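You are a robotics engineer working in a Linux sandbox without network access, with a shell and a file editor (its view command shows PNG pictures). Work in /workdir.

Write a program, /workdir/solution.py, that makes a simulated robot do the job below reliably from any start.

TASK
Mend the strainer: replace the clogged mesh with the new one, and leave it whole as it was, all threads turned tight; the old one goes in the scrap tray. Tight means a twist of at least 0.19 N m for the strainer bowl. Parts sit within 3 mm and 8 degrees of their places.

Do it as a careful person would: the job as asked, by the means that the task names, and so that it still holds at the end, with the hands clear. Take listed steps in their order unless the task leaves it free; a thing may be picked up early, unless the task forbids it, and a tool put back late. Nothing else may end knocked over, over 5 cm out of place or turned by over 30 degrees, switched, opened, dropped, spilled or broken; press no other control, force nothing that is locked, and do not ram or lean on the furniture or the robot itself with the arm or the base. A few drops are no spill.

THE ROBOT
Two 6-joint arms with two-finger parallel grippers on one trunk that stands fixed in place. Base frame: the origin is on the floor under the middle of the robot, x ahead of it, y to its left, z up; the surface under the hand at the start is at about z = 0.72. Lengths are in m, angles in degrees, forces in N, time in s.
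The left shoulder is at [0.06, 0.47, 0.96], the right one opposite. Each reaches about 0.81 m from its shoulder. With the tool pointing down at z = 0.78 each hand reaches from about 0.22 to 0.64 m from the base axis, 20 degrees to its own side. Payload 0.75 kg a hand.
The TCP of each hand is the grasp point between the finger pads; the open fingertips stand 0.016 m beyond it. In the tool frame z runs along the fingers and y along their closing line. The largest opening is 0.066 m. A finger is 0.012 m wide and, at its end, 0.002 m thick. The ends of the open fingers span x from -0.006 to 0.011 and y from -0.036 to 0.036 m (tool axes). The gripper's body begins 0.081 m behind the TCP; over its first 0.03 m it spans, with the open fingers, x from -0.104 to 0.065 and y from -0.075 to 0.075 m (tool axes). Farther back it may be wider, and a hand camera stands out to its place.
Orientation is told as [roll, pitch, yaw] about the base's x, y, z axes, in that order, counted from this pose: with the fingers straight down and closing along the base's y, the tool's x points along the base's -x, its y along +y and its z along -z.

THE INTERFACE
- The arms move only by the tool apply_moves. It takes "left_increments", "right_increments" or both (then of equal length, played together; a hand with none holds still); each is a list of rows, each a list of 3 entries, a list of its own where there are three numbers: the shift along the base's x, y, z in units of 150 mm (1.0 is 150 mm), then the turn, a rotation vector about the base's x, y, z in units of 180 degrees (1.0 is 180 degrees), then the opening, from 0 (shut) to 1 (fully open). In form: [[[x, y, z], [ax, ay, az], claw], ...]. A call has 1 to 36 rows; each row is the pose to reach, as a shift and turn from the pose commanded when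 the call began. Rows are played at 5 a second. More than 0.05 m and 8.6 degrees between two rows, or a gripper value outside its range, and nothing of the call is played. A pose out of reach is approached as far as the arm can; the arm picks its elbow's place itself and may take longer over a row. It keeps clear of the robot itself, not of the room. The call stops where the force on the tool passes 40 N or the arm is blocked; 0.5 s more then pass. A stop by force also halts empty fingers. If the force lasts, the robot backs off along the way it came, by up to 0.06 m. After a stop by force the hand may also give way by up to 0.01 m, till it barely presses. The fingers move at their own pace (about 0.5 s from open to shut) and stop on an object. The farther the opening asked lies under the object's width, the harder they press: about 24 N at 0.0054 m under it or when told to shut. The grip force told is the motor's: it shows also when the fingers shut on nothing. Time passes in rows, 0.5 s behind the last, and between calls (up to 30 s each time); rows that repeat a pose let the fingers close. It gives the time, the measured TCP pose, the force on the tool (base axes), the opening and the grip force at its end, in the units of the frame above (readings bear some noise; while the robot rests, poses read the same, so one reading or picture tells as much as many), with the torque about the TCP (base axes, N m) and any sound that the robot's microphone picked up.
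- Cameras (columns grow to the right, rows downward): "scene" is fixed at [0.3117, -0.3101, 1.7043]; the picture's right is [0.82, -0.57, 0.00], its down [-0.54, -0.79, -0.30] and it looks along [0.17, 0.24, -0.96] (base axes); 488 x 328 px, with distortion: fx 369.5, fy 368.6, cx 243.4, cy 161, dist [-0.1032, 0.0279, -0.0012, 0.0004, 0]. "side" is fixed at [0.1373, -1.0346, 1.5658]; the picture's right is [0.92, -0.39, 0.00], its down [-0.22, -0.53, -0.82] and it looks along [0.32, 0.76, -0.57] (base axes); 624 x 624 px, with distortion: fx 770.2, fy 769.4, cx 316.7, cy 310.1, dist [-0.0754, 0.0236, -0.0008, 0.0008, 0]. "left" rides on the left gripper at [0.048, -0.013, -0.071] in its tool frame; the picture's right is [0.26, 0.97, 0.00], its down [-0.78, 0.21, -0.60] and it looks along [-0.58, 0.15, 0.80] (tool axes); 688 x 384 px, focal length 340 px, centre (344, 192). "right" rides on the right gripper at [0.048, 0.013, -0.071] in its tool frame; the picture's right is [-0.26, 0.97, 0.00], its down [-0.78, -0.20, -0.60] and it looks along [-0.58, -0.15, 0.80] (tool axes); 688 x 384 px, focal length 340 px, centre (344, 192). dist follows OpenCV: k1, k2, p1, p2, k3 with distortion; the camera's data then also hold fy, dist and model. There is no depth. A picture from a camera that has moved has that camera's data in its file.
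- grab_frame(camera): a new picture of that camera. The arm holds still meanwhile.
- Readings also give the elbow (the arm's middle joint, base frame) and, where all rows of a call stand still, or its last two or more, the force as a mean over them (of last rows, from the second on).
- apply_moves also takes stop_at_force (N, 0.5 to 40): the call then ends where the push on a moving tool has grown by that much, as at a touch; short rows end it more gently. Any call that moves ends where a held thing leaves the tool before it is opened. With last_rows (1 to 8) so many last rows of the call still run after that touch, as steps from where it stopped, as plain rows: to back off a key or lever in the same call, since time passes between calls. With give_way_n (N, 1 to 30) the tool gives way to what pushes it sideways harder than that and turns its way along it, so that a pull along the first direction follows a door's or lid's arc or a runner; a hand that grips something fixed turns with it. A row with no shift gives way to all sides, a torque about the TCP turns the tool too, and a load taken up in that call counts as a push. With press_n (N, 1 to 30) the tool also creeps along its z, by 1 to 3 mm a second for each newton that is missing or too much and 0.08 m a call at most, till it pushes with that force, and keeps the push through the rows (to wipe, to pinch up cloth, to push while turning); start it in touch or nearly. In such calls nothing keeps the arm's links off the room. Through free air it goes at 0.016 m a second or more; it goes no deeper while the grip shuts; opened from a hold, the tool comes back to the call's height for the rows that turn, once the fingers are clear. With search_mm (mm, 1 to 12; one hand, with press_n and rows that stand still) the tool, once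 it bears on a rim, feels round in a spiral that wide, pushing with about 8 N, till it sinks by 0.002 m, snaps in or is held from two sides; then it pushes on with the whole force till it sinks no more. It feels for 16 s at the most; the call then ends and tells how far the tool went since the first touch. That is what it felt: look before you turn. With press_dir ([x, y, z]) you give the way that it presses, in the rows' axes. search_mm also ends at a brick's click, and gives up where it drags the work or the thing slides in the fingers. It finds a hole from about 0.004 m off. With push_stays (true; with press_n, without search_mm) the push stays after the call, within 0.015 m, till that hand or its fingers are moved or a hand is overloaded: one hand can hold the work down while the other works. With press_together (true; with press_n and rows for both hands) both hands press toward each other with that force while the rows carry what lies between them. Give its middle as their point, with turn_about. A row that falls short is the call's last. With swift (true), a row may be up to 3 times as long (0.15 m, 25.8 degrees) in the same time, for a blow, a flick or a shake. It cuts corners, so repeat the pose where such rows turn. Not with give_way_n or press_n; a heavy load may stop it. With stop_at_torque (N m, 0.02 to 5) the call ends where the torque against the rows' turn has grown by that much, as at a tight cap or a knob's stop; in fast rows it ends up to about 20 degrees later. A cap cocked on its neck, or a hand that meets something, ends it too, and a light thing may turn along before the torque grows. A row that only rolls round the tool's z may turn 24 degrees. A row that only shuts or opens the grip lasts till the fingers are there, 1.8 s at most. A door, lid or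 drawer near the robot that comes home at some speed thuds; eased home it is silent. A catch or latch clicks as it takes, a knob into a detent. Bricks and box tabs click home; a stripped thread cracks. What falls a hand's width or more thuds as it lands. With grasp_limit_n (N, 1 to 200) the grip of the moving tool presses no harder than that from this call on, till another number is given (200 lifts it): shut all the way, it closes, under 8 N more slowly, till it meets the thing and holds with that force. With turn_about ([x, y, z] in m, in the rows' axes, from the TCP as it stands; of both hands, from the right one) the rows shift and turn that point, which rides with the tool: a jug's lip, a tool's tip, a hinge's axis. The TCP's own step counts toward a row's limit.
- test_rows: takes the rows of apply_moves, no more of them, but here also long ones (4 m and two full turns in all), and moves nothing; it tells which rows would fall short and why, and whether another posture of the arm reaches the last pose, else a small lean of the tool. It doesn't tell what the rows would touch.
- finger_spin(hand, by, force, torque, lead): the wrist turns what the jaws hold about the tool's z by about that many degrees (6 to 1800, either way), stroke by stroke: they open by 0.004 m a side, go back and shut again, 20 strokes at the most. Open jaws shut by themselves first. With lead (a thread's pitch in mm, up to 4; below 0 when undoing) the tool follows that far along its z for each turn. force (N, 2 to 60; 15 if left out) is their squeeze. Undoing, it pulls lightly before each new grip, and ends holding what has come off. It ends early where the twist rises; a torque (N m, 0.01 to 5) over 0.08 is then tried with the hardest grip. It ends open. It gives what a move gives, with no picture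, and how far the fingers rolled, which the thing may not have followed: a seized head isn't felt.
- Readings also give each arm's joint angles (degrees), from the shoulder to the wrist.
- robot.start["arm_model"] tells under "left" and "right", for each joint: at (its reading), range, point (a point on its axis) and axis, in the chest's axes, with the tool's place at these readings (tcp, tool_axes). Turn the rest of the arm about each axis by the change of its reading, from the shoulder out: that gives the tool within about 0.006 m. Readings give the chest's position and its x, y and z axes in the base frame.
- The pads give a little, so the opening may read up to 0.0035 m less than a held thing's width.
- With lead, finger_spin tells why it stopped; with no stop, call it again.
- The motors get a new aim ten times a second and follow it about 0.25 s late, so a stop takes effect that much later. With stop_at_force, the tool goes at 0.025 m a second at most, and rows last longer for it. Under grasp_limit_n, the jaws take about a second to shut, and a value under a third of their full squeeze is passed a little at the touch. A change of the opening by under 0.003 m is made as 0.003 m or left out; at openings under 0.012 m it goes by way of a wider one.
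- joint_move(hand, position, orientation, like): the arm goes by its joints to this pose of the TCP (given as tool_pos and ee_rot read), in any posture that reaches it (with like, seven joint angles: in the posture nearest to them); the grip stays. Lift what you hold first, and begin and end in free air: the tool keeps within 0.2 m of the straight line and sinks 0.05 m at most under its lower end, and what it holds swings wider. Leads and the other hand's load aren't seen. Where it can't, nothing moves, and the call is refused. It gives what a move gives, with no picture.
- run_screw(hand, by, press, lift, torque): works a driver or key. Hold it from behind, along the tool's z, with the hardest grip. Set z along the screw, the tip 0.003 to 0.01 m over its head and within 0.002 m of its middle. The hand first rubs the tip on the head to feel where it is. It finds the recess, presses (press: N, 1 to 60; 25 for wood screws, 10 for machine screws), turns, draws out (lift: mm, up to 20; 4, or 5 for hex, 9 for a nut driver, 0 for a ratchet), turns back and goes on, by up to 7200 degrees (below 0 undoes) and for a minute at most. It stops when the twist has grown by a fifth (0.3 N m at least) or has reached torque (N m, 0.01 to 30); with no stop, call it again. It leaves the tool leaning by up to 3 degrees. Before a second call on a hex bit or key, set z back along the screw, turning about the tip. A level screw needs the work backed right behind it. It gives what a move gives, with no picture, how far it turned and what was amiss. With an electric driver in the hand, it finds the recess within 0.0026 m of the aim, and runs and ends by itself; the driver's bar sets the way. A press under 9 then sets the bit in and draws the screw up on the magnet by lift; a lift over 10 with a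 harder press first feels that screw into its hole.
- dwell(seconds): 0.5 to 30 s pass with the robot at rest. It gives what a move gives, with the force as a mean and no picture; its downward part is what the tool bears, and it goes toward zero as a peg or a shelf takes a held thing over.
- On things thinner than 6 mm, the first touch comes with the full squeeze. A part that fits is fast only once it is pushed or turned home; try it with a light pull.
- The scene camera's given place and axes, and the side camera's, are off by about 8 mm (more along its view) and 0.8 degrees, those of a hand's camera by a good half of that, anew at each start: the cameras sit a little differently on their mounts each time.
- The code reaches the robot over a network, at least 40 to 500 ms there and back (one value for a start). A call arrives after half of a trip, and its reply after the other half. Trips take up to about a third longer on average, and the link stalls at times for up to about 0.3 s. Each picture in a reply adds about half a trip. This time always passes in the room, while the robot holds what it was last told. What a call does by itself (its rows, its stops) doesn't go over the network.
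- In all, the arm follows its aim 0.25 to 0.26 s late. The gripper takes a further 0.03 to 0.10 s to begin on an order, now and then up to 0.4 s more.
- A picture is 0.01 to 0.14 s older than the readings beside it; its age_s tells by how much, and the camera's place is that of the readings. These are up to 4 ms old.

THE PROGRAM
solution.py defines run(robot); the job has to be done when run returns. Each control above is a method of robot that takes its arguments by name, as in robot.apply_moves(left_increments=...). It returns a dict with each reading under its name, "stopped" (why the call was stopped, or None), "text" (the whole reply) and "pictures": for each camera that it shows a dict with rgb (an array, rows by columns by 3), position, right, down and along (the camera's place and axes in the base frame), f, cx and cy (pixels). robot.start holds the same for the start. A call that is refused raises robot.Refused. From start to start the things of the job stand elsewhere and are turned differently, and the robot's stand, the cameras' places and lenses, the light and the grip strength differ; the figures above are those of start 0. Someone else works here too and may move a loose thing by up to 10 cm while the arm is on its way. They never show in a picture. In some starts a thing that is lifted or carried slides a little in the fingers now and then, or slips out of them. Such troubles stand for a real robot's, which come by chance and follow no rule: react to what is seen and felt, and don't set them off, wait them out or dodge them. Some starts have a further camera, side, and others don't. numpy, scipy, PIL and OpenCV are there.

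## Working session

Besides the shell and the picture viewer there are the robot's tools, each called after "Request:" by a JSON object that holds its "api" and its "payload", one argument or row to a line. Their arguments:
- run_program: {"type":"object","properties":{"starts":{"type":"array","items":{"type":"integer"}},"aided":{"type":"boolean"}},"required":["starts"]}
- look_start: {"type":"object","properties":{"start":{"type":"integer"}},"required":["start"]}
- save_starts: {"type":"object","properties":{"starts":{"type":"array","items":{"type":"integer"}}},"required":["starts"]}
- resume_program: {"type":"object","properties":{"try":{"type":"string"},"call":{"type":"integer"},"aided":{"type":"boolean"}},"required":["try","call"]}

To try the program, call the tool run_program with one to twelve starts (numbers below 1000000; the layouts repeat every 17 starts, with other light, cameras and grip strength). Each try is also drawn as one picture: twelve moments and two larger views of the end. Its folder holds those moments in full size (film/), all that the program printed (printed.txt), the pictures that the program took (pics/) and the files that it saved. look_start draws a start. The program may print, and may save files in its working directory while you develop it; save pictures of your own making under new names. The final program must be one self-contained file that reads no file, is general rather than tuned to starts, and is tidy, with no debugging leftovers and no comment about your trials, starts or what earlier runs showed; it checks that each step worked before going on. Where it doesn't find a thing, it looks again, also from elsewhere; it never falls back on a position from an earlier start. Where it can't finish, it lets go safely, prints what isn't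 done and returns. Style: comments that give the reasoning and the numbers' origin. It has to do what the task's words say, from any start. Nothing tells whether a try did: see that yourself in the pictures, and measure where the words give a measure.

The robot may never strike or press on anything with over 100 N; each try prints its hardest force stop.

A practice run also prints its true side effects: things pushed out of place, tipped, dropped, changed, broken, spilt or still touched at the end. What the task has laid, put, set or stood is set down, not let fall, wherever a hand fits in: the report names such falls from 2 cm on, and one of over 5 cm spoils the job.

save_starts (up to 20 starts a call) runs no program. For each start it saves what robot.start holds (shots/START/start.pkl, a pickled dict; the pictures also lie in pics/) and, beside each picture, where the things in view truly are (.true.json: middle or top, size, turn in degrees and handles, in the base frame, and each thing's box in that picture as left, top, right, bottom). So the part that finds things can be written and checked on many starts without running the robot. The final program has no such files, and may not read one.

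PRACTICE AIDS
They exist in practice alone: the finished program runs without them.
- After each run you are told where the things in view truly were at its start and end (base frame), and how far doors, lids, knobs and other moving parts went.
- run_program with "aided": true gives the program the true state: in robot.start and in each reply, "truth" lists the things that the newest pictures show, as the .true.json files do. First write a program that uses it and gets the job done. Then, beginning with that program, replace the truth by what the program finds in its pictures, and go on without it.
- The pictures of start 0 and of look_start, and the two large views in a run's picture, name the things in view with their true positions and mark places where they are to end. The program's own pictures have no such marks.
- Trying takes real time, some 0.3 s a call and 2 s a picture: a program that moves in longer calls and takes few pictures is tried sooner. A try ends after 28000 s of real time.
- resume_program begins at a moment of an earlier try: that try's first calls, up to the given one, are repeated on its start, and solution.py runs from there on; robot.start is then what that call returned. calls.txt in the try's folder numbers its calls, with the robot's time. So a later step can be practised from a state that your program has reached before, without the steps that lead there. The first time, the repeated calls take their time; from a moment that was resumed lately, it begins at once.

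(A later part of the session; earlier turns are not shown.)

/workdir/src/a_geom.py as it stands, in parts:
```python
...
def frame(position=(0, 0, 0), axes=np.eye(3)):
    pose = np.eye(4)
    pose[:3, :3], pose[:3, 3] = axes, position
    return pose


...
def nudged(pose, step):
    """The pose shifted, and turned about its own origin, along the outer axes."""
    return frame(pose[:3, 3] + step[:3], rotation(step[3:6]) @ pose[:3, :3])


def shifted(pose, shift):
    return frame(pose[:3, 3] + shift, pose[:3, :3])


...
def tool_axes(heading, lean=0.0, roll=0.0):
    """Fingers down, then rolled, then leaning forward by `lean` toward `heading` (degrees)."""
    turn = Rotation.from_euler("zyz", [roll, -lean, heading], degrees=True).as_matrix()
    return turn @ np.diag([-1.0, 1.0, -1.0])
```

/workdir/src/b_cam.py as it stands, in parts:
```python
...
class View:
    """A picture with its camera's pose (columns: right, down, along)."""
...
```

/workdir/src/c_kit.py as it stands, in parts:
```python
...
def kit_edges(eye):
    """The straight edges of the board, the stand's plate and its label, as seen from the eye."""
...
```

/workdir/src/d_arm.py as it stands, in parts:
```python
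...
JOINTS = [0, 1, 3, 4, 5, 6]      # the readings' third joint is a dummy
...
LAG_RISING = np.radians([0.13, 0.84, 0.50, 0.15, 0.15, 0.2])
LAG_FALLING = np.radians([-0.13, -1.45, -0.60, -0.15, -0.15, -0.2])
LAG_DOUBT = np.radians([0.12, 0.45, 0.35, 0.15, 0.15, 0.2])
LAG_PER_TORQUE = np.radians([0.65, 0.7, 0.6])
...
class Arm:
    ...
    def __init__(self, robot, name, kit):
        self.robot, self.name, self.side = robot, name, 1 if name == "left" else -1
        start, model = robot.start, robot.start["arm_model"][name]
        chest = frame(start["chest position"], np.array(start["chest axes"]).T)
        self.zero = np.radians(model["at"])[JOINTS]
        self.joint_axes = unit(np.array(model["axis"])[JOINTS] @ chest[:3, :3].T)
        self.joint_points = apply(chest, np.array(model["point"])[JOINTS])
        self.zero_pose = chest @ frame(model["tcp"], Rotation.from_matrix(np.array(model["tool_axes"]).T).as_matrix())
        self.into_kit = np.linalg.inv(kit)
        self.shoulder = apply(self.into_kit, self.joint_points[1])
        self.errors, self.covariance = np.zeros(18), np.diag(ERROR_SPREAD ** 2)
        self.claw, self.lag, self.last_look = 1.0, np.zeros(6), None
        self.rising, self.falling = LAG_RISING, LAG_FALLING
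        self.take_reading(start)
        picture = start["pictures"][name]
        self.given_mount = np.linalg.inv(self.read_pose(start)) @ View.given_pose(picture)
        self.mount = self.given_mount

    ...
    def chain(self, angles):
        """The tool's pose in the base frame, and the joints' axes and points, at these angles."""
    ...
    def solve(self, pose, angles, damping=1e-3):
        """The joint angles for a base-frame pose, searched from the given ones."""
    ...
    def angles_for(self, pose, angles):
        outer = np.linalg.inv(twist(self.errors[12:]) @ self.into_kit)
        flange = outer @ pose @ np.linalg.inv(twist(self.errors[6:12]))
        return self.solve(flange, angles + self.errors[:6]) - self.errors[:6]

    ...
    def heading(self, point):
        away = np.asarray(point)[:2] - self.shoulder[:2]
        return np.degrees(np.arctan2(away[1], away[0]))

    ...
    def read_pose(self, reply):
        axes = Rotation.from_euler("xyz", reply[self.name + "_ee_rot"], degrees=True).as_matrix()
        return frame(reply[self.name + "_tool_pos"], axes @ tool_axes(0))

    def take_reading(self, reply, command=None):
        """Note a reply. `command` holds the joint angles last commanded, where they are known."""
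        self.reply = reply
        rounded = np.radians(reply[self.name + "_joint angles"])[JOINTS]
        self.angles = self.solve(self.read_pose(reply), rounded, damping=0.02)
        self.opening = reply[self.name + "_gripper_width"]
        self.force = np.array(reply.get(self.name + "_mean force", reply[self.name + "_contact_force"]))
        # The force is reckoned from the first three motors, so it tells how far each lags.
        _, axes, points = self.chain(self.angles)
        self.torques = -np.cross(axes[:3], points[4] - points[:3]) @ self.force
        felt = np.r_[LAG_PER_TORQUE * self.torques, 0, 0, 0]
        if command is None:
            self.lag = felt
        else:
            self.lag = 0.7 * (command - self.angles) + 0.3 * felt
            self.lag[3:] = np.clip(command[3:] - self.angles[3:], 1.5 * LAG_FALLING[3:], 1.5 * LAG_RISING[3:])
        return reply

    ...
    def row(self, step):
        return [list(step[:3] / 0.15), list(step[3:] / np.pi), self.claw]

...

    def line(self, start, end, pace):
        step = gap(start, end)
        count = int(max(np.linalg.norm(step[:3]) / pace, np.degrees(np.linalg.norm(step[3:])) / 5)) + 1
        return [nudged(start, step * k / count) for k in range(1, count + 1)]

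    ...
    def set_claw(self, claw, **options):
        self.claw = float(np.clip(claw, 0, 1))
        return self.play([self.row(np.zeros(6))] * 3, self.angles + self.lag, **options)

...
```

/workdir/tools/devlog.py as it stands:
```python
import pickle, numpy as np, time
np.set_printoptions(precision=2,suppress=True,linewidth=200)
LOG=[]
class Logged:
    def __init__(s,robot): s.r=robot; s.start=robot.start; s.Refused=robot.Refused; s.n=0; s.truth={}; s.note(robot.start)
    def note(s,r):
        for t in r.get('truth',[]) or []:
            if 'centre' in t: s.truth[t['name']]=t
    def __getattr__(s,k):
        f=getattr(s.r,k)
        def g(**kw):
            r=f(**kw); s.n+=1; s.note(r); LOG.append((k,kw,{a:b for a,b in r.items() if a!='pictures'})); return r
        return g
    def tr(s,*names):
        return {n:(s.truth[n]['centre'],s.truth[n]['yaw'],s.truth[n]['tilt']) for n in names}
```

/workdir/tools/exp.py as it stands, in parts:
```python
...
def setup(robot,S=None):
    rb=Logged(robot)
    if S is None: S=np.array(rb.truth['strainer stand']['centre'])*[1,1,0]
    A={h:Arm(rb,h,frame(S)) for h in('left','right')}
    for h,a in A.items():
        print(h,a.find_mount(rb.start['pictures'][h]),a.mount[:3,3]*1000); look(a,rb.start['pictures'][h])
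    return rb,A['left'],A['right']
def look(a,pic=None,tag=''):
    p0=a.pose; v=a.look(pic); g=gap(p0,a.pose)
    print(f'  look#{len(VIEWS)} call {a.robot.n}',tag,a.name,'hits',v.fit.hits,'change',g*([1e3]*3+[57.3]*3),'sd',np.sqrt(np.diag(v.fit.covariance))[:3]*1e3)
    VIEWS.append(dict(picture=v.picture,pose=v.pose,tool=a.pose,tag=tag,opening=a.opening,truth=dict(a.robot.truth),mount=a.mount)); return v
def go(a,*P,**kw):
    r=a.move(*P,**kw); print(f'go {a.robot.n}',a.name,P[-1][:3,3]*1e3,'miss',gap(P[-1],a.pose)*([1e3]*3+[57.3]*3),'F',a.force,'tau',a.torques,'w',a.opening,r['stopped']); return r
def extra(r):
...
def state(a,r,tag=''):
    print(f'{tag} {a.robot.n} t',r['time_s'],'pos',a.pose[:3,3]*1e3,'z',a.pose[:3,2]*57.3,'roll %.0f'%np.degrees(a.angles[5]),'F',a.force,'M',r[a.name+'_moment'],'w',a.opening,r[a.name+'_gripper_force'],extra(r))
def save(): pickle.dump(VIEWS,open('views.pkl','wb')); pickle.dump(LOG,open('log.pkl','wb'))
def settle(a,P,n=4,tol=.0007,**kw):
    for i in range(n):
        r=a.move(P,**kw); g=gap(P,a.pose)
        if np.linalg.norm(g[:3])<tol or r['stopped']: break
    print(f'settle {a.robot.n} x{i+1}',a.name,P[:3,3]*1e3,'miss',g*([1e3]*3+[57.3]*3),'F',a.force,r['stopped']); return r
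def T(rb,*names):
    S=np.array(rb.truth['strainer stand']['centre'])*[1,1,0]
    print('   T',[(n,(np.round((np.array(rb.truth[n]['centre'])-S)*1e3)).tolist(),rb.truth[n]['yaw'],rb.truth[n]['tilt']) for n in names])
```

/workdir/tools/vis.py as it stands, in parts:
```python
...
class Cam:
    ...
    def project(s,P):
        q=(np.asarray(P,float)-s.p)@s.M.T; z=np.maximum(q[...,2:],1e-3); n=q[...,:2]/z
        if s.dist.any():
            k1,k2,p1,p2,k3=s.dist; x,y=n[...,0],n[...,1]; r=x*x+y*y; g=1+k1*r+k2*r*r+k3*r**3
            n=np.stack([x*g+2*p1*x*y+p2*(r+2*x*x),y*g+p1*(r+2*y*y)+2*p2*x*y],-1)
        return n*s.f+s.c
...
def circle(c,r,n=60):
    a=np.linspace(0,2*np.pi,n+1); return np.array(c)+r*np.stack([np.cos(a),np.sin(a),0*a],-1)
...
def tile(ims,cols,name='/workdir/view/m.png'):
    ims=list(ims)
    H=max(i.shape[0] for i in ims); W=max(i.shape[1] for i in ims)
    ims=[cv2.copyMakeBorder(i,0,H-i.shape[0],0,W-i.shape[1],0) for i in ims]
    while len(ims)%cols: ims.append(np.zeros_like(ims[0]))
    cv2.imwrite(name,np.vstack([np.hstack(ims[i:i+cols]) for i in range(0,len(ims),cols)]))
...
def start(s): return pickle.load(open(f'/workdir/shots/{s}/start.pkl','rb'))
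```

```bash
cd /workdir; python3 - <<'EOF'
s=open('src/d_arm.py').read()
a=s.index('    def take_reading('); b=s.index('    def line(')
s=s[:a]+'''    def take_reading(self, reply, aim=None):
        """Note a reply. `aim` holds the joint angles last commanded; a stop resets them to the measured."""
        self.reply = reply
        rounded = np.radians(reply[self.name + "_joint angles"])[JOINTS]
        self.angles = self.solve(self.read_pose(reply), rounded, damping=0.02)
        self.aim = self.angles if aim is None else aim
        self.opening = reply[self.name + "_gripper_width"]
        self.force = np.array(reply.get(self.name + "_mean force", reply[self.name + "_contact_force"]))
        # In free air the force is only what the first three motors spend on friction.
        _, axes, points = self.chain(self.angles)
        self.torques = -np.cross(axes[:3], points[4] - points[:3]) @ self.force
        return reply

    # ---- moving

    def play(self, aims, **options):
        """Command these joint angles, one set a row."""
        for first in range(0, len(aims), 36):
            origin, batch = self.chain(self.aim)[0], aims[first:first + 36]
            steps = [gap(origin, self.chain(aim)[0]) for aim in batch]
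            rows = [[list(step[:3] / 0.15), list(step[3:] / np.pi), self.claw] for step in steps]
            reply = self.robot.apply_moves(**{self.name + "_increments": rows}, **options)
            self.take_reading(reply, None if reply["stopped"] else batch[-1])
            if reply["stopped"]:
                break
        return reply

    def follow(self, poses, hold=2, free=True, **options):
        """Go through these true poses, one a row, each joint led by its lag."""
        angles, way, aims = self.angles, np.zeros(6), [self.aim]
        lag = np.clip(self.aim - angles, self.falling, self.rising)
        for pose in poses:
            goal = self.angles_for(pose, angles)
            # A joint that need hardly move (under 0.04 degrees) is left where it sticks.
            pull = np.clip(np.abs(goal - angles) / np.radians(0.04) - 0.5, 0, 1)
            lag = lag + pull * (np.where(goal > angles, self.rising, self.falling) - lag)
            way = np.where(pull > 0.5, np.sign(goal - angles), way)
            angles = goal
            step = gap(self.chain(aims[-1])[0], self.chain(angles + lag)[0])
            parts = int(max(np.linalg.norm(step[:3]) / 0.045, np.degrees(np.linalg.norm(step[3:])) / 8.3)) + 1
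            aims += list(np.linspace(aims[-1], angles + lag, parts + 1)[1:])
        reply = self.play(aims[1:] + aims[-1:] * hold, **options)
        if free and hold and not reply["stopped"]:
            self.learn_lag(angles, way)
        return reply

    def learn_lag(self, goal, way):
        """After a move through free air: better the leads, and what is known of the aim."""
        short = 0.5 * np.clip(goal - self.angles, -0.006, 0.006)
        self.rising = np.clip(self.rising + short * (way > 0), LAG_RISING - LAG_DOUBT, LAG_RISING + LAG_DOUBT)
        self.falling = np.clip(self.falling + short * (way < 0), LAG_FALLING - LAG_DOUBT, LAG_FALLING + LAG_DOUBT)
        lag = self.aim - self.angles
        felt = np.clip(np.r_[LAG_PER_TORQUE * self.torques, lag[3:]], LAG_FALLING * 1.3, LAG_RISING * 1.3)
        self.aim = self.aim + 0.2 * (felt - lag)

'''+s[b:]
s=s.replace("        return self.play([self.row(np.zeros(6))] * 3, self.angles + self.lag, **options)","        return self.play([self.aim] * 3, **options)")
s=s.replace("self.claw, self.lag, self.last_look = 1.0, np.zeros(6), None","self.claw, self.last_look = 1.0, None")
open('src/d_arm.py','w').write(s)
s=open('tools/exp.py').read()
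s=s.replace("'tau',a.torques,","'tau',a.torques,'lag',np.degrees(a.aim-a.angles),")
open('tools/exp.py','w').write(s)
EOF
cat > solution.py <<'EOF'
import sys; sys.path.insert(0,'/workdir/tools')
from exp import *
def run(robot):
  try:
    rb,L,R=setup(robot)
    go(L,shifted(L.pose,[0,.15,.03]))
    H=R.heading([0,0]); ax=tool_axes(H)
    go(R,frame([-.03,-.03,.96],ax)); look(R)
    go(R,frame([0,0,.91],ax)); look(R)
    settle(R,frame([0,0,.90],ax))
    go(R,frame([0,0,.86],ax),pace=.01); look(R)
    z=.86
    def roll(a0,a1,z0,z1):
        n=int(abs(a1-a0)/7.5)+1
        P=[frame([0,0,z0+(z1-z0)*k/n],tool_axes(H,0,a0+(a1-a0)*k/n)) for k in range(1,n+1)]
        r=R.follow(P,free=R.claw>0); state(R,r,'roll'); return r
    roll(0,-150,z,z)
    for i in range(4):
        settle(R,frame([0,0,z],tool_axes(H,0,-150)))
        r=R.set_claw(0); state(R,r,'grip')
        r=roll(-150,150,z,z+.0017); z+=.0017
        if i==3: break
        R.set_claw(1); roll(150,0,z,z); look(R); T(rb,'strainer bowl','strainer stand'); roll(0,-150,z,z)
    r=roll(150,0,z,z); look(R);T(rb,'strainer bowl','strainer stand')
    for dz in (.005,.015,.04,.07,.09):
        go(R,frame([0,0,z+dz],ax),pace=.005); look(R); T(rb,'strainer bowl','strainer stand','mesh plug','clogged mesh')
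  finally: save()
EOF
cat > tools/last.sh <<'EOF'
#!/bin/bash
# print the newest run's output, compactly
d=$(ls -dt /workdir/runs/* | head -${2:-1} | tail -1); echo $d; sed -e 's/  */ /g' -e 's/\[ /[/g' -e 's/ \]/]/g' -e 's/"[a-z]* joints allow[^"]*"//' $d/printed.txt | grep -vE "${1:-^ZZZ}" | cut -c1-250
EOF
chmod +x tools/last.sh
```

```text
(no output)
```

Request:
{"api": "run_program", "payload": {
  "starts": [3],
  "aided": true
}}

```text
start 3: the program ran to its end; ended at 145 s after 64 calls; force stops 0; side effects: strainer bowl is still touched; picture: runs/013_start3/film.png
truly, at the start (base frame, m): new mesh middle [0.495, 0.131, 0.765], turned -26.0 degrees; mesh plug middle [0.413, -0.13, 0.852], turned -90.0 degrees; strainer bowl middle [0.413, -0.13, 0.831], turned -90.0 degrees; clogged mesh middle [0.413, -0.13, 0.815], turned -90.0 degrees; scrap tray top [0.483, -0.38, 0.736], turned -90.0 degrees; strainer stand middle [0.413, -0.13, 0.765], turned -90.0 degrees; scrap tray middle [0.483, -0.38, 0.744], turned -90.0 degrees; strainer kit board middle [0.453, -0.13, 0.732], turned -90.0 degrees
truly, at the end (base frame, m): new mesh middle [0.495, 0.131, 0.765], turned -26.0 degrees; mesh plug middle [0.412, -0.133, 0.852], turned -87.0 degrees; strainer bowl middle [0.417, -0.127, 0.925], turned -122.0 degrees; clogged mesh middle [0.412, -0.133, 0.815], turned -88.0 degrees; scrap tray top [0.483, -0.38, 0.736], turned -90.0 degrees; strainer stand middle [0.411, -0.133, 0.765], turned -86.0 degrees; strainer kit board middle [0.453, -0.13, 0.732], turned -90.0 degrees; scrap tray middle [0.483, -0.38, 0.744], turned -90.0 degrees; leaflet middle [0.765, -0.152, 0.853], turned -88.0 degrees; blue thermometer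 middle [0.548, 0.374, 0.743], turned -90.0 degrees; air vent middle [0.61, 0.374, 0.762], turned -90.0 degrees; red thermometer middle [0.548, 0.446, 0.743], turned -90.0 degrees; square parts block middle [0.579, 0.41, 0.733], turned -90.0 degrees; air vent middle [0.61, 0.446, 0.762], turned -90.0 degrees
   0.49  0.01 -0.05  0.04] sd [0.5  0.43 0.37]
   T [('strainer bowl', [5.0, 7.0, 844.0], -122.0, 1), ('strainer stand', [0.0, 0.0, 765.0], -86.0, 0)]
go 55 right [  0.    0.  871.8] miss [-1.22  0.59  4.84 -0.31  1.56 -0.09] F [ 1.17  1.5  -2.52] tau [-0.12 -1.48 -0.52] lag [ 0.19 -1.94  1.84 -0.77 -2.42  0.47] w 0.0475 None
  look#9 call 56  right hits 69 change [ 0.34  0.23  0.21  0.05 -0.03  0.03] sd [0.47 0.44 0.37]
   T [('strainer bowl', [5.0, 6.0, 844.0], -122.0, 1), ('strainer stand', [0.0, 0.0, 765.0], -86.0, 0), ('mesh plug', [2.0, 2.0, 853.0], -88.0, 2), ('clogged mesh', [1.0, 1.0, 815.0], -88.0, 2)]
go 57 right [  0.    0.  881.8] miss [-2.76 -2.73 -2.6  -1.35  1.96 -0.02] F [ 3.29  3.12 -3.25] tau [ 0.04 -2.16 -0.47] lag [ 0.26 -2.61  1.52 -0.51 -2.33  0.51] w 0.0475 None
  look#10 call 58  right hits 67 change [ 0.42  0.43  0.38  0.03 -0.04  0.05] sd [0.52 0.49 0.41]
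   T [('strainer bowl', [3.0, 3.0, 847.0], -122.0, 2), ('strainer stand', [0.0, 0.0, 765.0], -86.0, 0), ('mesh plug', [1.0, 1.0, 852.0], -88.0, 0), ('clogged mesh', [1.0, 0.0, 815.0], -88.0, 0)]
go 59 right [  0.    0.  906.8] miss [-0.6   0.25  1.06 -0.96  1.21  0.17] F [-0.41 -1.07 -5.07] tau [ 0.24 -2.39 -1.55] lag [ 0.22 -2.64  1.16 -0.41 -1.99  0.53] w 0.0475 None
  look#11 call 60  right hits 78 change [ 0.84  0.23  0.16  0.09 -0.09 -0.03] sd [0.56 0.59 0.48]
   T [('strainer bowl', [6.0, 6.0, 875.0], -122.0, 1), ('strainer stand', [0.0, 0.0, 765.0], -86.0, 0), ('mesh plug', [2.0, 2.0, 853.0], -87.0, 2), ('clogged mesh', [1.0, 1.0, 815.0], -88.0, 2)]
go 61 right [  0.    0.  936.8] miss [-0.65  0.36  1.02 -0.74  1.02 -0.11] F [-0.42 -0.18 -4.99] tau [-0.08 -2.42 -1.5 ] lag [ 0.18 -2.54  0.95 -0.43 -1.66  0.3 ] w 0.0475 None
  look#12 call 62  right hits 85 change [ 0.95  0.95  0.2   0.09 -0.06 -0.05] sd [0.67 0.65 0.57]
   T [('strainer bowl', [7.0, 6.0, 905.0], -122.0, 1), ('strainer stand', [0.0, 0.0, 765.0], -86.0, 0), ('mesh plug', [1.0, 0.0, 852.0], -87.0, 0), ('clogged mesh', [1.0, 0.0, 815.0], -88.0, 0)]
go 63 right [  0.    0.  956.8] miss [-0.79  0.53  0.76 -0.93  1.22  0.37] F [-1.   -0.61 -5.15] tau [-0.13 -2.36 -1.57] lag [ 0.12 -2.75  1.26 -0.42 -1.97  0.09] w 0.0475 None
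  look#13 call 64  right hits 92 change [ 0.64  0.81  0.1   0.02 -0.02 -0.05] sd [0.75 0.7  0.61]
   T [('strainer bowl', [6.0, 6.0, 925.0], -122.0, 1), ('strainer stand', [0.0, 0.0, 765.0], -86.0, 0), ('mesh plug', [1.0, 0.0, 852.0], -87.0, 0), ('clogged mesh', [1.0, 0.0, 815.0], -88.0, 0)]
```

```bash
cd /workdir; tools/last.sh | head -42
```

```text
/workdir/runs/013_start3
left True [48.66 -14.41 -77.36]
 look#0 call 0 left hits 110 change [-0.69 5.02 -0.03 -0.48 2.1 0.64] sd [0.88 1.18 0.58]
right True [48.81 14.17 -65.7]
 look#1 call 0 right hits 134 change [-2.1 0.1 0.18 3.17 -0.21 0.51] sd [1.03 1.4 0.55]
go 1 left [-61.79 321.62 1014.27] miss [-0.03 0.92 4.94 -0.41 -0.14 -0.01] F [7.17 -7.12 2.42] tau [-0.06 -1.63 0.99] lag [0.04 -1.01 0.76 -0.32 -0.48 0.] w 0.0661 None
go 2 right [-30. -30. 960.] miss [0.63 0. -3.63 -0.07 0.52 0.19] F [-6.93 -6.86 -2.5] tau [0.02 0.76 -1.34] lag [0.26 0.36 -0.56 -0.42 0.15 0.24] w 0.0661 None
 look#2 call 3 right hits 219 change [2.67 1.59 -0.15 -0.19 0.01 -0.14] sd [0.46 0.39 0.44]
go 4 right [0. 0. 910.] miss [-1.32 -1.81 -3.72 -0.2 0.38 0.31] F [-6.48 -6.92 -0.4] tau [0.19 1.18 -0.87] lag [0.28 0.66 -1.07 -0.38 0.14 0.56] w 0.0661 None
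 look#3 call 5 right hits 139 change [0.9 0.12 0.49 -0.02 -0.02 -0.08] sd [0.39 0.33 0.3]
settle 9 x4 right [0. 0. 900.] miss [1.74 0.28 0.76 0.16 -0.29 -0.1] F [-7.12 -6.96 -1.3] None
go 10 right [0. 0. 860.] miss [-0.94 -2.72 -2.5 -0.39 0.16 -0.25] F [0.43 0.64 2.36] tau [-0.08 1.1 0.74] lag [-0. 0.74 -0.12 0.02 0.16 -0.17] w 0.0661 None
 look#4 call 11 right hits 120 change [1.31 0.46 -0.07 -0.03 0.04 -0.09] sd [0.28 0.28 0.23]
roll 12 t 21.7 pos [-0.86 2.17 860.17] z [-1.03 -2.11 -57.25] roll 152 F [-6.19 -5.54 0.31] M [-0.03, -0.04, 0.03] w 0.0661 0.1 []
settle 16 x4 right [0. 0. 860.] miss [0.07 -0.48 2.69 -0.8 0.19 0.14] F [8.14 8.69 -1.62] None
grip 17 t 28.6 pos [-2.72 0.44 862.63] z [-0.53 -0.59 -57.29] roll 151 F [4.75 7.86 -0.25] M [-0.41, -0.22, 0.03] w 0.0475 29.5 []
roll 19 t 38.8 pos [-1.84 -0.95 864.62] z [-1.07 -1.64 -57.27] roll -148 F [-8.19 -5.68 4.93] M [-0.43, 0.12, -0.13] w 0.0479 30.5 []
roll 21 t 45.6 pos [0.46 -0.65 864.38] z [-1.63 -0.68 -57.27] roll 1 F [-0.06 0.64 -2.94] M [-0.19, 0.1, 0.0] w 0.0657 0.0 []
 look#5 call 22 right hits 70 change [0.6 0.9 0.18 0.05 -0.12 -0.05] sd [0.56 0.39 0.41]
 T [('strainer bowl', [0.0, 0.0, 832.0], -151.0, 0), ('strainer stand', [0.0, 0.0, 765.0], -87.0, 0)]
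roll 23 t 51.3 pos [1.05 0.8 864.68] z [-0.34 -1.09 -57.29] roll 152 F [-7.07 -7.11 -0.18] M [0.17, -0.09, 0.05] w 0.0657 0.0 []
settle 27 x4 right [0. 0. 861.7] miss [-1.32 -2.2 -0.03 -0.41 0.52 -0.1] F [3.07 3.4 0.51] None
grip 28 t 58.2 pos [-2.63 -1.7 861.37] z [-0.51 -0.41 -57.3] roll 151 F [1.13 0.92 2.18] M [0.24, 0.09, 0.01] w 0.0475 30.1 []
roll 30 t 68.3 pos [0.76 -4.05 864.12] z [-0.67 -2.23 -57.25] roll -148 F [-4.7 -5.89 5.25] M [-0.31, 0.27, -0.07] w 0.0479 30.2 []
roll 32 t 75.3 pos [-2.31 -0.36 866.99] z [-2.23 -0.73 -57.25] roll 0 F [2.8 2.78 -1.97] M [-0.08, -0.02, 0.04] w 0.0657 0.1 []
 look#6 call 33 right hits 71 change [0.68 0.31 0.08 0.09 -0.01 0.] sd [0.6 0.42 0.45]
 T [('strainer bowl', [0.0, 0.0, 834.0], 149.0, 0), ('strainer stand', [0.0, 0.0, 765.0], -84.0, 0)]
roll 34 t 81.0 pos [0.93 0.5 866.15] z [0.02 -0.68 -57.3] roll 152 F [-6.01 -6.33 -0.08] M [0.19, -0.1, 0.04] w 0.0657 0.0 []
settle 38 x4 right [0. 0. 863.4] miss [-1.38 -2.19 -1.5 -0.38 0.27 -0.01] F [-0.49 -0.47 1.89] None
grip 39 t 88.0 pos [-0.36 -2.8 861.8] z [-0.14 -0.32 -57.3] roll 151 F [-1.45 -2.18 1.09] M [0.32, -0.33, -0.01] w 0.0475 30.3 []
roll 41 t 98.2 pos [-0.68 -1.76 864.96] z [-0.68 -1.65 -57.27] roll -148 F [-2.89 -2.61 8.08] M [-0.04, -0.15, -0.05] w 0.0479 29.8 []
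roll 43 t 105.2 pos [-0.95 -0.86 868.85] z [-1.96 -0.59 -57.26] roll 0 F [-0.05 0.06 -2.86] M [-0.04, -0.03, 0.03] w 0.0657 0.0 []
 look#7 call 44 right hits 74 change [0.52 0.56 0.2 0.06 -0.02 0.04] sd [0.56 0.41 0.46]
 T [('strainer bowl', [0.0, 0.0, 836.0], 89.0, 0), ('strainer stand', [0.0, 0.0, 765.0], -86.0, 0)]
roll 45 t 110.9 pos [0.28 -1.22 864.9] z [-0.52 -0.73 -57.29] roll 151 F [-6.44 -6.93 -0.07] M [0.19, -0.11, 0.01] w 0.0657 0.0 []
settle 49 x4 right [0. 0. 865.1] miss [-0.6 -0.46 2.46 -0.05 -0.01 -0.09] F [7.75 7.17 -1.42] None
grip 50 t 117.9 pos [-2.83 0.84 867.75] z [-0.12 -0.12 -57.3] roll 152 F [3.66 5.05 -0.24] M [-0.01, -0.24, 0.0] w 0.0475 29.6 []
roll 52 t 128.1 pos [0.82 2.2 874.57] z [0.3 -0.69 -57.3] roll -148 F [0.38 1.68 9.09] M [-0.32, 0.27, -0.09] w 0.0475 30.2 []
roll 53 t 133.4 pos [-0.94 1.11 876.03] z [-1.54 -0.16 -57.28] roll 1 F [-1.35 -1.28 -1.75] M [0.12, -0.19, 0.02] w 0.0475 30.5 []
 look#8 call 54 right hits 69 change [0.14 0.1 0.49 0.01 -0.05 0.04] sd [0.5 0.43 0.37]
 T [('strainer bowl', [5.0, 7.0, 844.0], -122.0, 1), ('strainer stand', [0.0, 0.0, 765.0], -86.0, 0)]
go 55 right [0. 0. 871.8] miss [-1.22 0.59 4.84 -0.31 1.56 -0.09] F [1.17 1.5 -2.52] tau [-0.12 -1.48 -0.52] lag [0.19 -1.94 1.84 -0.77 -2.42 0.47] w 0.0475 None
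```

```bash
cd /workdir; cat > /tmp/b.py <<'EOF'
import sys; sys.path.insert(0,'/workdir/tools')
from exp import *
import vis
run=sys.argv[1]; s=int(run.split('start')[1])
log=pickle.load(open(f'runs/{run}/log.pkl','rb'))
class RB: start=vis.start(s)
R=Arm(RB,'right',np.eye(4))
C=R.read_pose(RB.start); print(RB.start['right_ee_rot'])
if len(sys.argv)>2: C[:3,:3]=tool_axes(0)
for i,(k,kw,r) in enumerate(log):
    if k!='apply_moves' or 'right_increments' not in kw: continue
    row=kw['right_increments'][-1]
    C=nudged(C,np.r_[np.array(row[0])*.15,np.array(row[1])*np.pi])
    R.take_reading(r); aim=R.solve(C,R.angles)
    print(i+1,len(kw['right_increments']),'roll %4.0f'%np.degrees(R.angles[5]),'lag',np.degrees(aim-R.angles),'tau',R.torques,'cart',gap(R.read_pose(r),C)*([1e3]*3+[57.3]*3),r['right_gripper_width'])
EOF
python3 /tmp/b.py 013_start3 | head -30
```

```text
[-0.2, 0.5, 0.1]
2 11 roll    1 lag [ 0.32  0.32 -0.5  -0.47  0.15  0.24] tau [ 0.02  0.76 -1.34] cart [ 0.62  1.93  0.06 -0.31 -0.36  0.17] 0.0661
4 6 roll    1 lag [ 0.38  0.58 -1.14 -0.48  0.13  0.64] tau [ 0.19  1.18 -0.87] cart [ 2.17  4.4   0.79 -0.02 -0.67 -0.14] 0.0661
6 3 roll    1 lag [ 0.44  0.67 -0.24 -0.52  0.18  0.77] tau [0.08 1.21 1.08] cart [-1.48  1.35 -4.47 -0.78  0.04 -0.19] 0.0661
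7 3 roll    1 lag [ 0.29  0.59 -1.33 -0.36  0.35  0.63] tau [ 0.19  0.92 -0.94] cart [ 2.5   4.3   1.56  0.04 -0.55 -0.25] 0.0661
8 3 roll    2 lag [-0.05  0.58 -1.3  -0.12  0.48  0.57] tau [-0.15  0.75 -0.99] cart [ 3.52  2.34  1.5   0.09 -0.28 -0.6 ] 0.0661
9 3 roll    2 lag [ 0.05  0.56 -1.15 -0.31  0.53  0.3 ] tau [-0.03  0.74 -1.21] cart [ 2.79  1.84  1.   -0.17 -0.28 -0.19] 0.0661
10 7 roll    2 lag [ 0.13  0.63 -0.58 -0.13  0.26  0.07] tau [-0.08  1.1   0.74] cart [ 0.36  1.31 -2.6  -0.31  0.13  0.1 ] 0.0661
12 23 roll  152 lag [-0.35 -0.38  0.48  0.78 -1.64  0.03] tau [-0.25  0.98 -0.8 ] cart [ 2.85  2.34  0.6   1.62 -0.55 -0.58] 0.0661
13 3 roll  152 lag [-0.34 -2.76  1.48  0.74 -2.06 -0.4 ] tau [-0.14 -1.59  0.91] cart [ 2.88  2.32 16.42  2.86 -1.84 -0.1 ] 0.0661
14 3 roll  152 lag [-0.4  -2.57  1.23  0.85 -1.8  -0.63] tau [-0.3  -1.9   0.93] cart [ 3.04  2.21 16.09  2.79 -1.64  0.01] 0.0661
15 3 roll  152 lag [-0.43 -2.86  1.64  0.96 -2.34 -0.88] tau [-0.38 -1.84  0.41] cart [ 3.02  2.34 16.52  3.15 -1.84  0.22] 0.0661
16 3 roll  151 lag [-0.47 -2.7   1.5   1.13 -2.12 -0.67] tau [-0.22 -2.02  0.85] cart [ 2.69  2.22 15.77  3.08 -1.58 -0.12] 0.0661
17 3 roll  151 lag [-0.62 -2.51  1.15  0.71 -2.06 -0.39] tau [-1.11 -1.03  0.91] cart [ 5.49  1.32 15.87  2.88 -1.93 -0.41] 0.0475
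18 36 roll -112 lag [ 0.28 -0.67  0.51 -0.87 -2.44  0.19] tau [-0.46  1.94 -2.08] cart [ 5.17  4.65  3.18  1.28 -2.39  0.52] 0.0479
19 7 roll -148 lag [-0.05 -0.58  1.03 -0.24 -3.22 -0.13] tau [-0.87  3.49  0.33] cart [ 5.48  3.96 -0.24  1.83 -2.07  0.32] 0.0479
20 3 roll -149 lag [-0.02 -0.71  1.2  -0.12 -2.71  0.23] tau [-0.23  1.71 -0.39] cart [ 3.28  2.66  0.16  1.52 -1.63 -0.08] 0.0657
21 23 roll    1 lag [ 0.15 -1.66 -0.94 -0.39  0.15  0.64] tau [-0.25 -1.51 -0.78] cart [ 4.92  4.9  18.94  1.46 -2.03 -0.36] 0.0657
23 23 roll  152 lag [-0.24 -0.55  0.94  0.7  -2.13 -0.08] tau [ 0.03  0.95 -1.12] cart [ 2.04  2.51 -0.07  1.71 -0.74 -0.31] 0.0657
24 3 roll  152 lag [-0.35 -2.98  1.98  0.76 -2.44 -0.78] tau [ 0.11 -1.93  0.79] cart [ 2.04  1.5  15.84  2.93 -1.89  0.27] 0.0657
25 3 roll  152 lag [-0.49 -2.71  1.49  0.97 -2.13 -0.9 ] tau [-0.18 -1.89  0.93] cart [ 3.17  1.83 15.88  3.   -1.7   0.15] 0.0657
26 3 roll  151 lag [-0.34 -1.82  1.43  0.81 -2.07 -0.65] tau [-0.2  -0.87  0.91] cart [ 1.79  1.51  8.5   2.26 -1.18  0.09] 0.0657
27 3 roll  151 lag [-0.09 -1.39  1.36  0.74 -2.12 -0.62] tau [-0.13 -0.2   0.65] cart [ 0.4   2.85  5.21  2.01 -1.01  0.33] 0.0657
28 3 roll  151 lag [-0.24 -1.3   1.14  0.74 -1.99 -0.58] tau [0.07 0.94 0.77] cart [ 1.7   2.35  5.51  2.01 -1.    0.13] 0.0475
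29 36 roll -111 lag [ 0.55 -0.65  0.48 -0.83 -2.44  0.12] tau [ 0.4   1.47 -2.26] cart [ 3.56  6.58  3.09  1.32 -2.36  0.87] 0.0479
30 7 roll -148 lag [ 0.34 -1.11  1.38 -0.01 -3.52 -0.2 ] tau [0.45 3.41 0.67] cart [ 2.57  7.03  2.57  2.33 -2.24  0.76] 0.0479
31 3 roll -149 lag [ 0.3  -1.08  1.35 -0.28 -2.62  0.29] tau [ 0.09  1.04 -0.01] cart [ 1.37  3.93  2.67  1.51 -1.82  0.26] 0.0657
32 23 roll    0 lag [ 0.06 -1.34 -0.69 -0.37  0.21  0.77] tau [-0.01 -1.4  -0.13] cart [ 4.02  2.95 14.86  1.02 -1.58 -0.59] 0.0657
34 23 roll  152 lag [-0.23 -0.56  0.78  0.89 -1.93 -0.15] tau [ 0.13  0.88 -0.95] cart [ 1.7   3.08  0.8   1.81 -0.6  -0.32] 0.0657
35 3 roll  151 lag [-0.35 -2.72  1.49  0.77 -2.09 -0.42] tau [-0.18 -1.66  0.88] cart [ 2.72  2.1  16.02  2.86 -1.82 -0.13] 0.0657
```

```bash
cd /workdir; python3 /tmp/b.py 013_start3 1 | sed -n '2,3p;8,10p;15,21p' ; python3 - <<'EOF'
import sys; sys.path.insert(0,'/workdir/tools')
import vis
for s in range(0,24,2):
    S=vis.start(s); print(s,S['left_tool_pos'],S['left_ee_rot'],S['left_contact_force'],'|',S['right_tool_pos'],S['right_ee_rot'],S['right_contact_force'])
EOF
```

```text
2 11 roll    1 lag [ 0.24 -0.03  0.03 -0.28 -0.54  0.24] tau [ 0.02  0.76 -1.34] cart [ 0.62  1.93  0.06  0.18 -0.58  0.09] 0.0661
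4 6 roll    1 lag [ 0.3   0.22 -0.53 -0.3  -0.63  0.63] tau [ 0.19  1.18 -0.87] cart [ 2.17  4.4   0.79  0.48 -0.89 -0.22] 0.0661
10 7 roll    2 lag [ 0.05  0.3   0.    0.06 -0.5   0.04] tau [-0.08  1.1   0.74] cart [ 0.36  1.31 -2.6   0.18 -0.1   0.01] 0.0661
12 23 roll  152 lag [-0.19 -0.14  0.07  0.35 -1.11  0.43] tau [-0.25  0.98 -0.8 ] cart [ 2.85  2.34  0.6   1.08 -0.62 -0.67] 0.0661
13 3 roll  152 lag [-0.17 -2.52  1.08  0.3  -1.54  0.01] tau [-0.14 -1.59  0.91] cart [ 2.88  2.32 16.42  2.33 -1.9  -0.21] 0.0661
18 36 roll -112 lag [ 0.12 -0.42  0.05 -0.45 -1.87 -0.01] tau [-0.46  1.94 -2.08] cart [ 5.17  4.65  3.18  1.29 -1.86  0.39] 0.0479
19 7 roll -148 lag [-0.09 -0.22  0.39 -0.13 -2.41 -0.11] tau [-0.87  3.49  0.33] cart [ 5.48  3.96 -0.24  1.52 -1.64  0.19] 0.0479
20 3 roll -149 lag [-0.06 -0.35  0.56 -0.02 -1.9   0.25] tau [-0.23  1.71 -0.39] cart [ 3.28  2.66  0.16  1.21 -1.2  -0.21] 0.0657
21 23 roll    1 lag [ 0.08 -2.01 -0.33 -0.19 -0.61  0.61] tau [-0.25 -1.51 -0.78] cart [ 4.92  4.9  18.94  1.95 -2.25 -0.44] 0.0657
23 23 roll  152 lag [-0.07 -0.31  0.54  0.27 -1.61  0.33] tau [ 0.03  0.95 -1.12] cart [ 2.04  2.51 -0.07  1.18 -0.8  -0.41] 0.0657
24 3 roll  152 lag [-0.18 -2.75  1.59  0.31 -1.94 -0.36] tau [ 0.11 -1.93  0.79] cart [ 2.04  1.5  15.84  2.4  -1.95  0.16] 0.0657
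25 3 roll  152 lag [-0.32 -2.48  1.11  0.52 -1.63 -0.47] tau [-0.18 -1.89  0.93] cart [ 3.17  1.83 15.88  2.46 -1.76  0.04] 0.0657
0 [0.3507, 0.0498, 1.012] [0.8, 0.5, 0.0] [-0.1, 0.1, -0.5] | [0.3556, -0.2193, 1.0486] [-0.4, 0.7, 0.1] [-0.3, -0.3, 0.0]
2 [0.3408, 0.0968, 0.9856] [0.6, 0.4, -0.1] [0.2, -0.8, 0.5] | [0.3631, -0.2075, 1.0146] [-0.4, 0.4, 0.1] [-0.1, 0.5, 0.1]
4 [0.3323, 0.1224, 0.9857] [0.6, 0.4, -0.1] [-0.1, 0.1, 0.6] | [0.3277, -0.1338, 1.012] [-0.6, 0.4, 0.1] [0.1, -0.8, -0.4]
6 [0.3409, 0.097, 0.9854] [0.6, 0.4, -0.1] [0.0, -0.7, 0.5] | [0.3615, -0.2629, 1.0369] [-0.4, 0.3, 0.1] [-0.2, -0.4, -1.2]
8 [0.3317, 0.1244, 0.9855] [0.6, 0.5, -0.1] [0.1, -0.1, 0.4] | [0.3133, -0.1648, 1.083] [-0.4, 0.3, 0.0] [0.4, 0.0, -0.1]
10 [0.3492, 0.2312, 1.0577] [0.5, 0.5, 0.0] [0.0, 0.8, -0.4] | [0.3423, -0.0892, 1.0295] [-0.6, 0.3, 0.0] [0.6, -0.7, -0.5]
12 [0.3407, 0.0968, 1.0295] [0.6, 0.5, -0.1] [-0.2, -0.1, -0.2] | [0.3486, -0.2325, 1.0556] [-0.5, 0.4, 0.0] [-0.4, -0.4, -0.6]
14 [0.3481, 0.0639, 0.985] [0.6, 0.4, -0.1] [0.4, -0.5, -0.1] | [0.3422, -0.2398, 1.0665] [-0.4, 0.5, 0.1] [-0.3, 0.2, 1.1]
16 [0.2837, 0.0604, 1.0702] [0.7, 0.3, 0.0] [1.6, 0.2, 0.1] | [0.3564, -0.2193, 1.0357] [-0.4, 0.4, 0.2] [0.0, 0.6, -0.6]
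18 [0.3298, 0.1302, 1.0129] [0.7, 0.3, 0.0] [-0.3, 0.7, 1.1] | [0.3475, -0.2332, 1.035] [-0.3, 0.4, 0.2] [0.7, 0.2, 0.1]
20 [0.3532, 0.023, 0.9843] [0.7, 0.5, 0.0] [-0.5, 0.6, 0.2] | [0.437, -0.3152, 1.0432] [-0.3, 0.6, 0.0] [0.1, -0.5, -0.5]
22 [0.3483, 0.0647, 1.0164] [0.7, 0.5, 0.0] [0.5, -1.6, 0.3] | [0.3336, -0.2521, 1.1119] [-0.3, 0.5, 0.2] [0.0, -0.2, 0.3]
```

```bash
cd /workdir; cat > tools/ov.py <<'EOF'
import sys; sys.path.insert(0,'/workdir/tools')
from exp import *
import vis
def overlay(v,sc=2,extra=()):
    view=View(v['picture'],v['pose']); im=cv2.resize(v['picture']['rgb'][:,:,::-1],None,fx=sc,fy=sc,interpolation=cv2.INTER_CUBIC)
    def dots(P,col):
        for q in (view.project(P)+.5)*sc-.5:
            if np.abs(q).max()<1e4: cv2.circle(im,tuple((q*16).astype(int)),12,col,-1,cv2.LINE_AA,4)
    dots(kit_edges(view.pose[:3,3])[0],(0,255,0))
    for c,r in extra: dots(vis.circle(c,r,40),(0,0,255))
    return im
if __name__=='__main__':
    V=pickle.load(open(f'/workdir/runs/{sys.argv[1]}/views.pkl','rb'))
    vis.tile([overlay(V[int(i)],1.4,[([0,0,.865],.007),([0,0,.852],.016),([0,0,.875],.025),([0,0,.786],.025)]) for i in sys.argv[2:]],2)
EOF
python3 tools/ov.py 013_start3 3 4 10 13
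```

```text
(no output)
```

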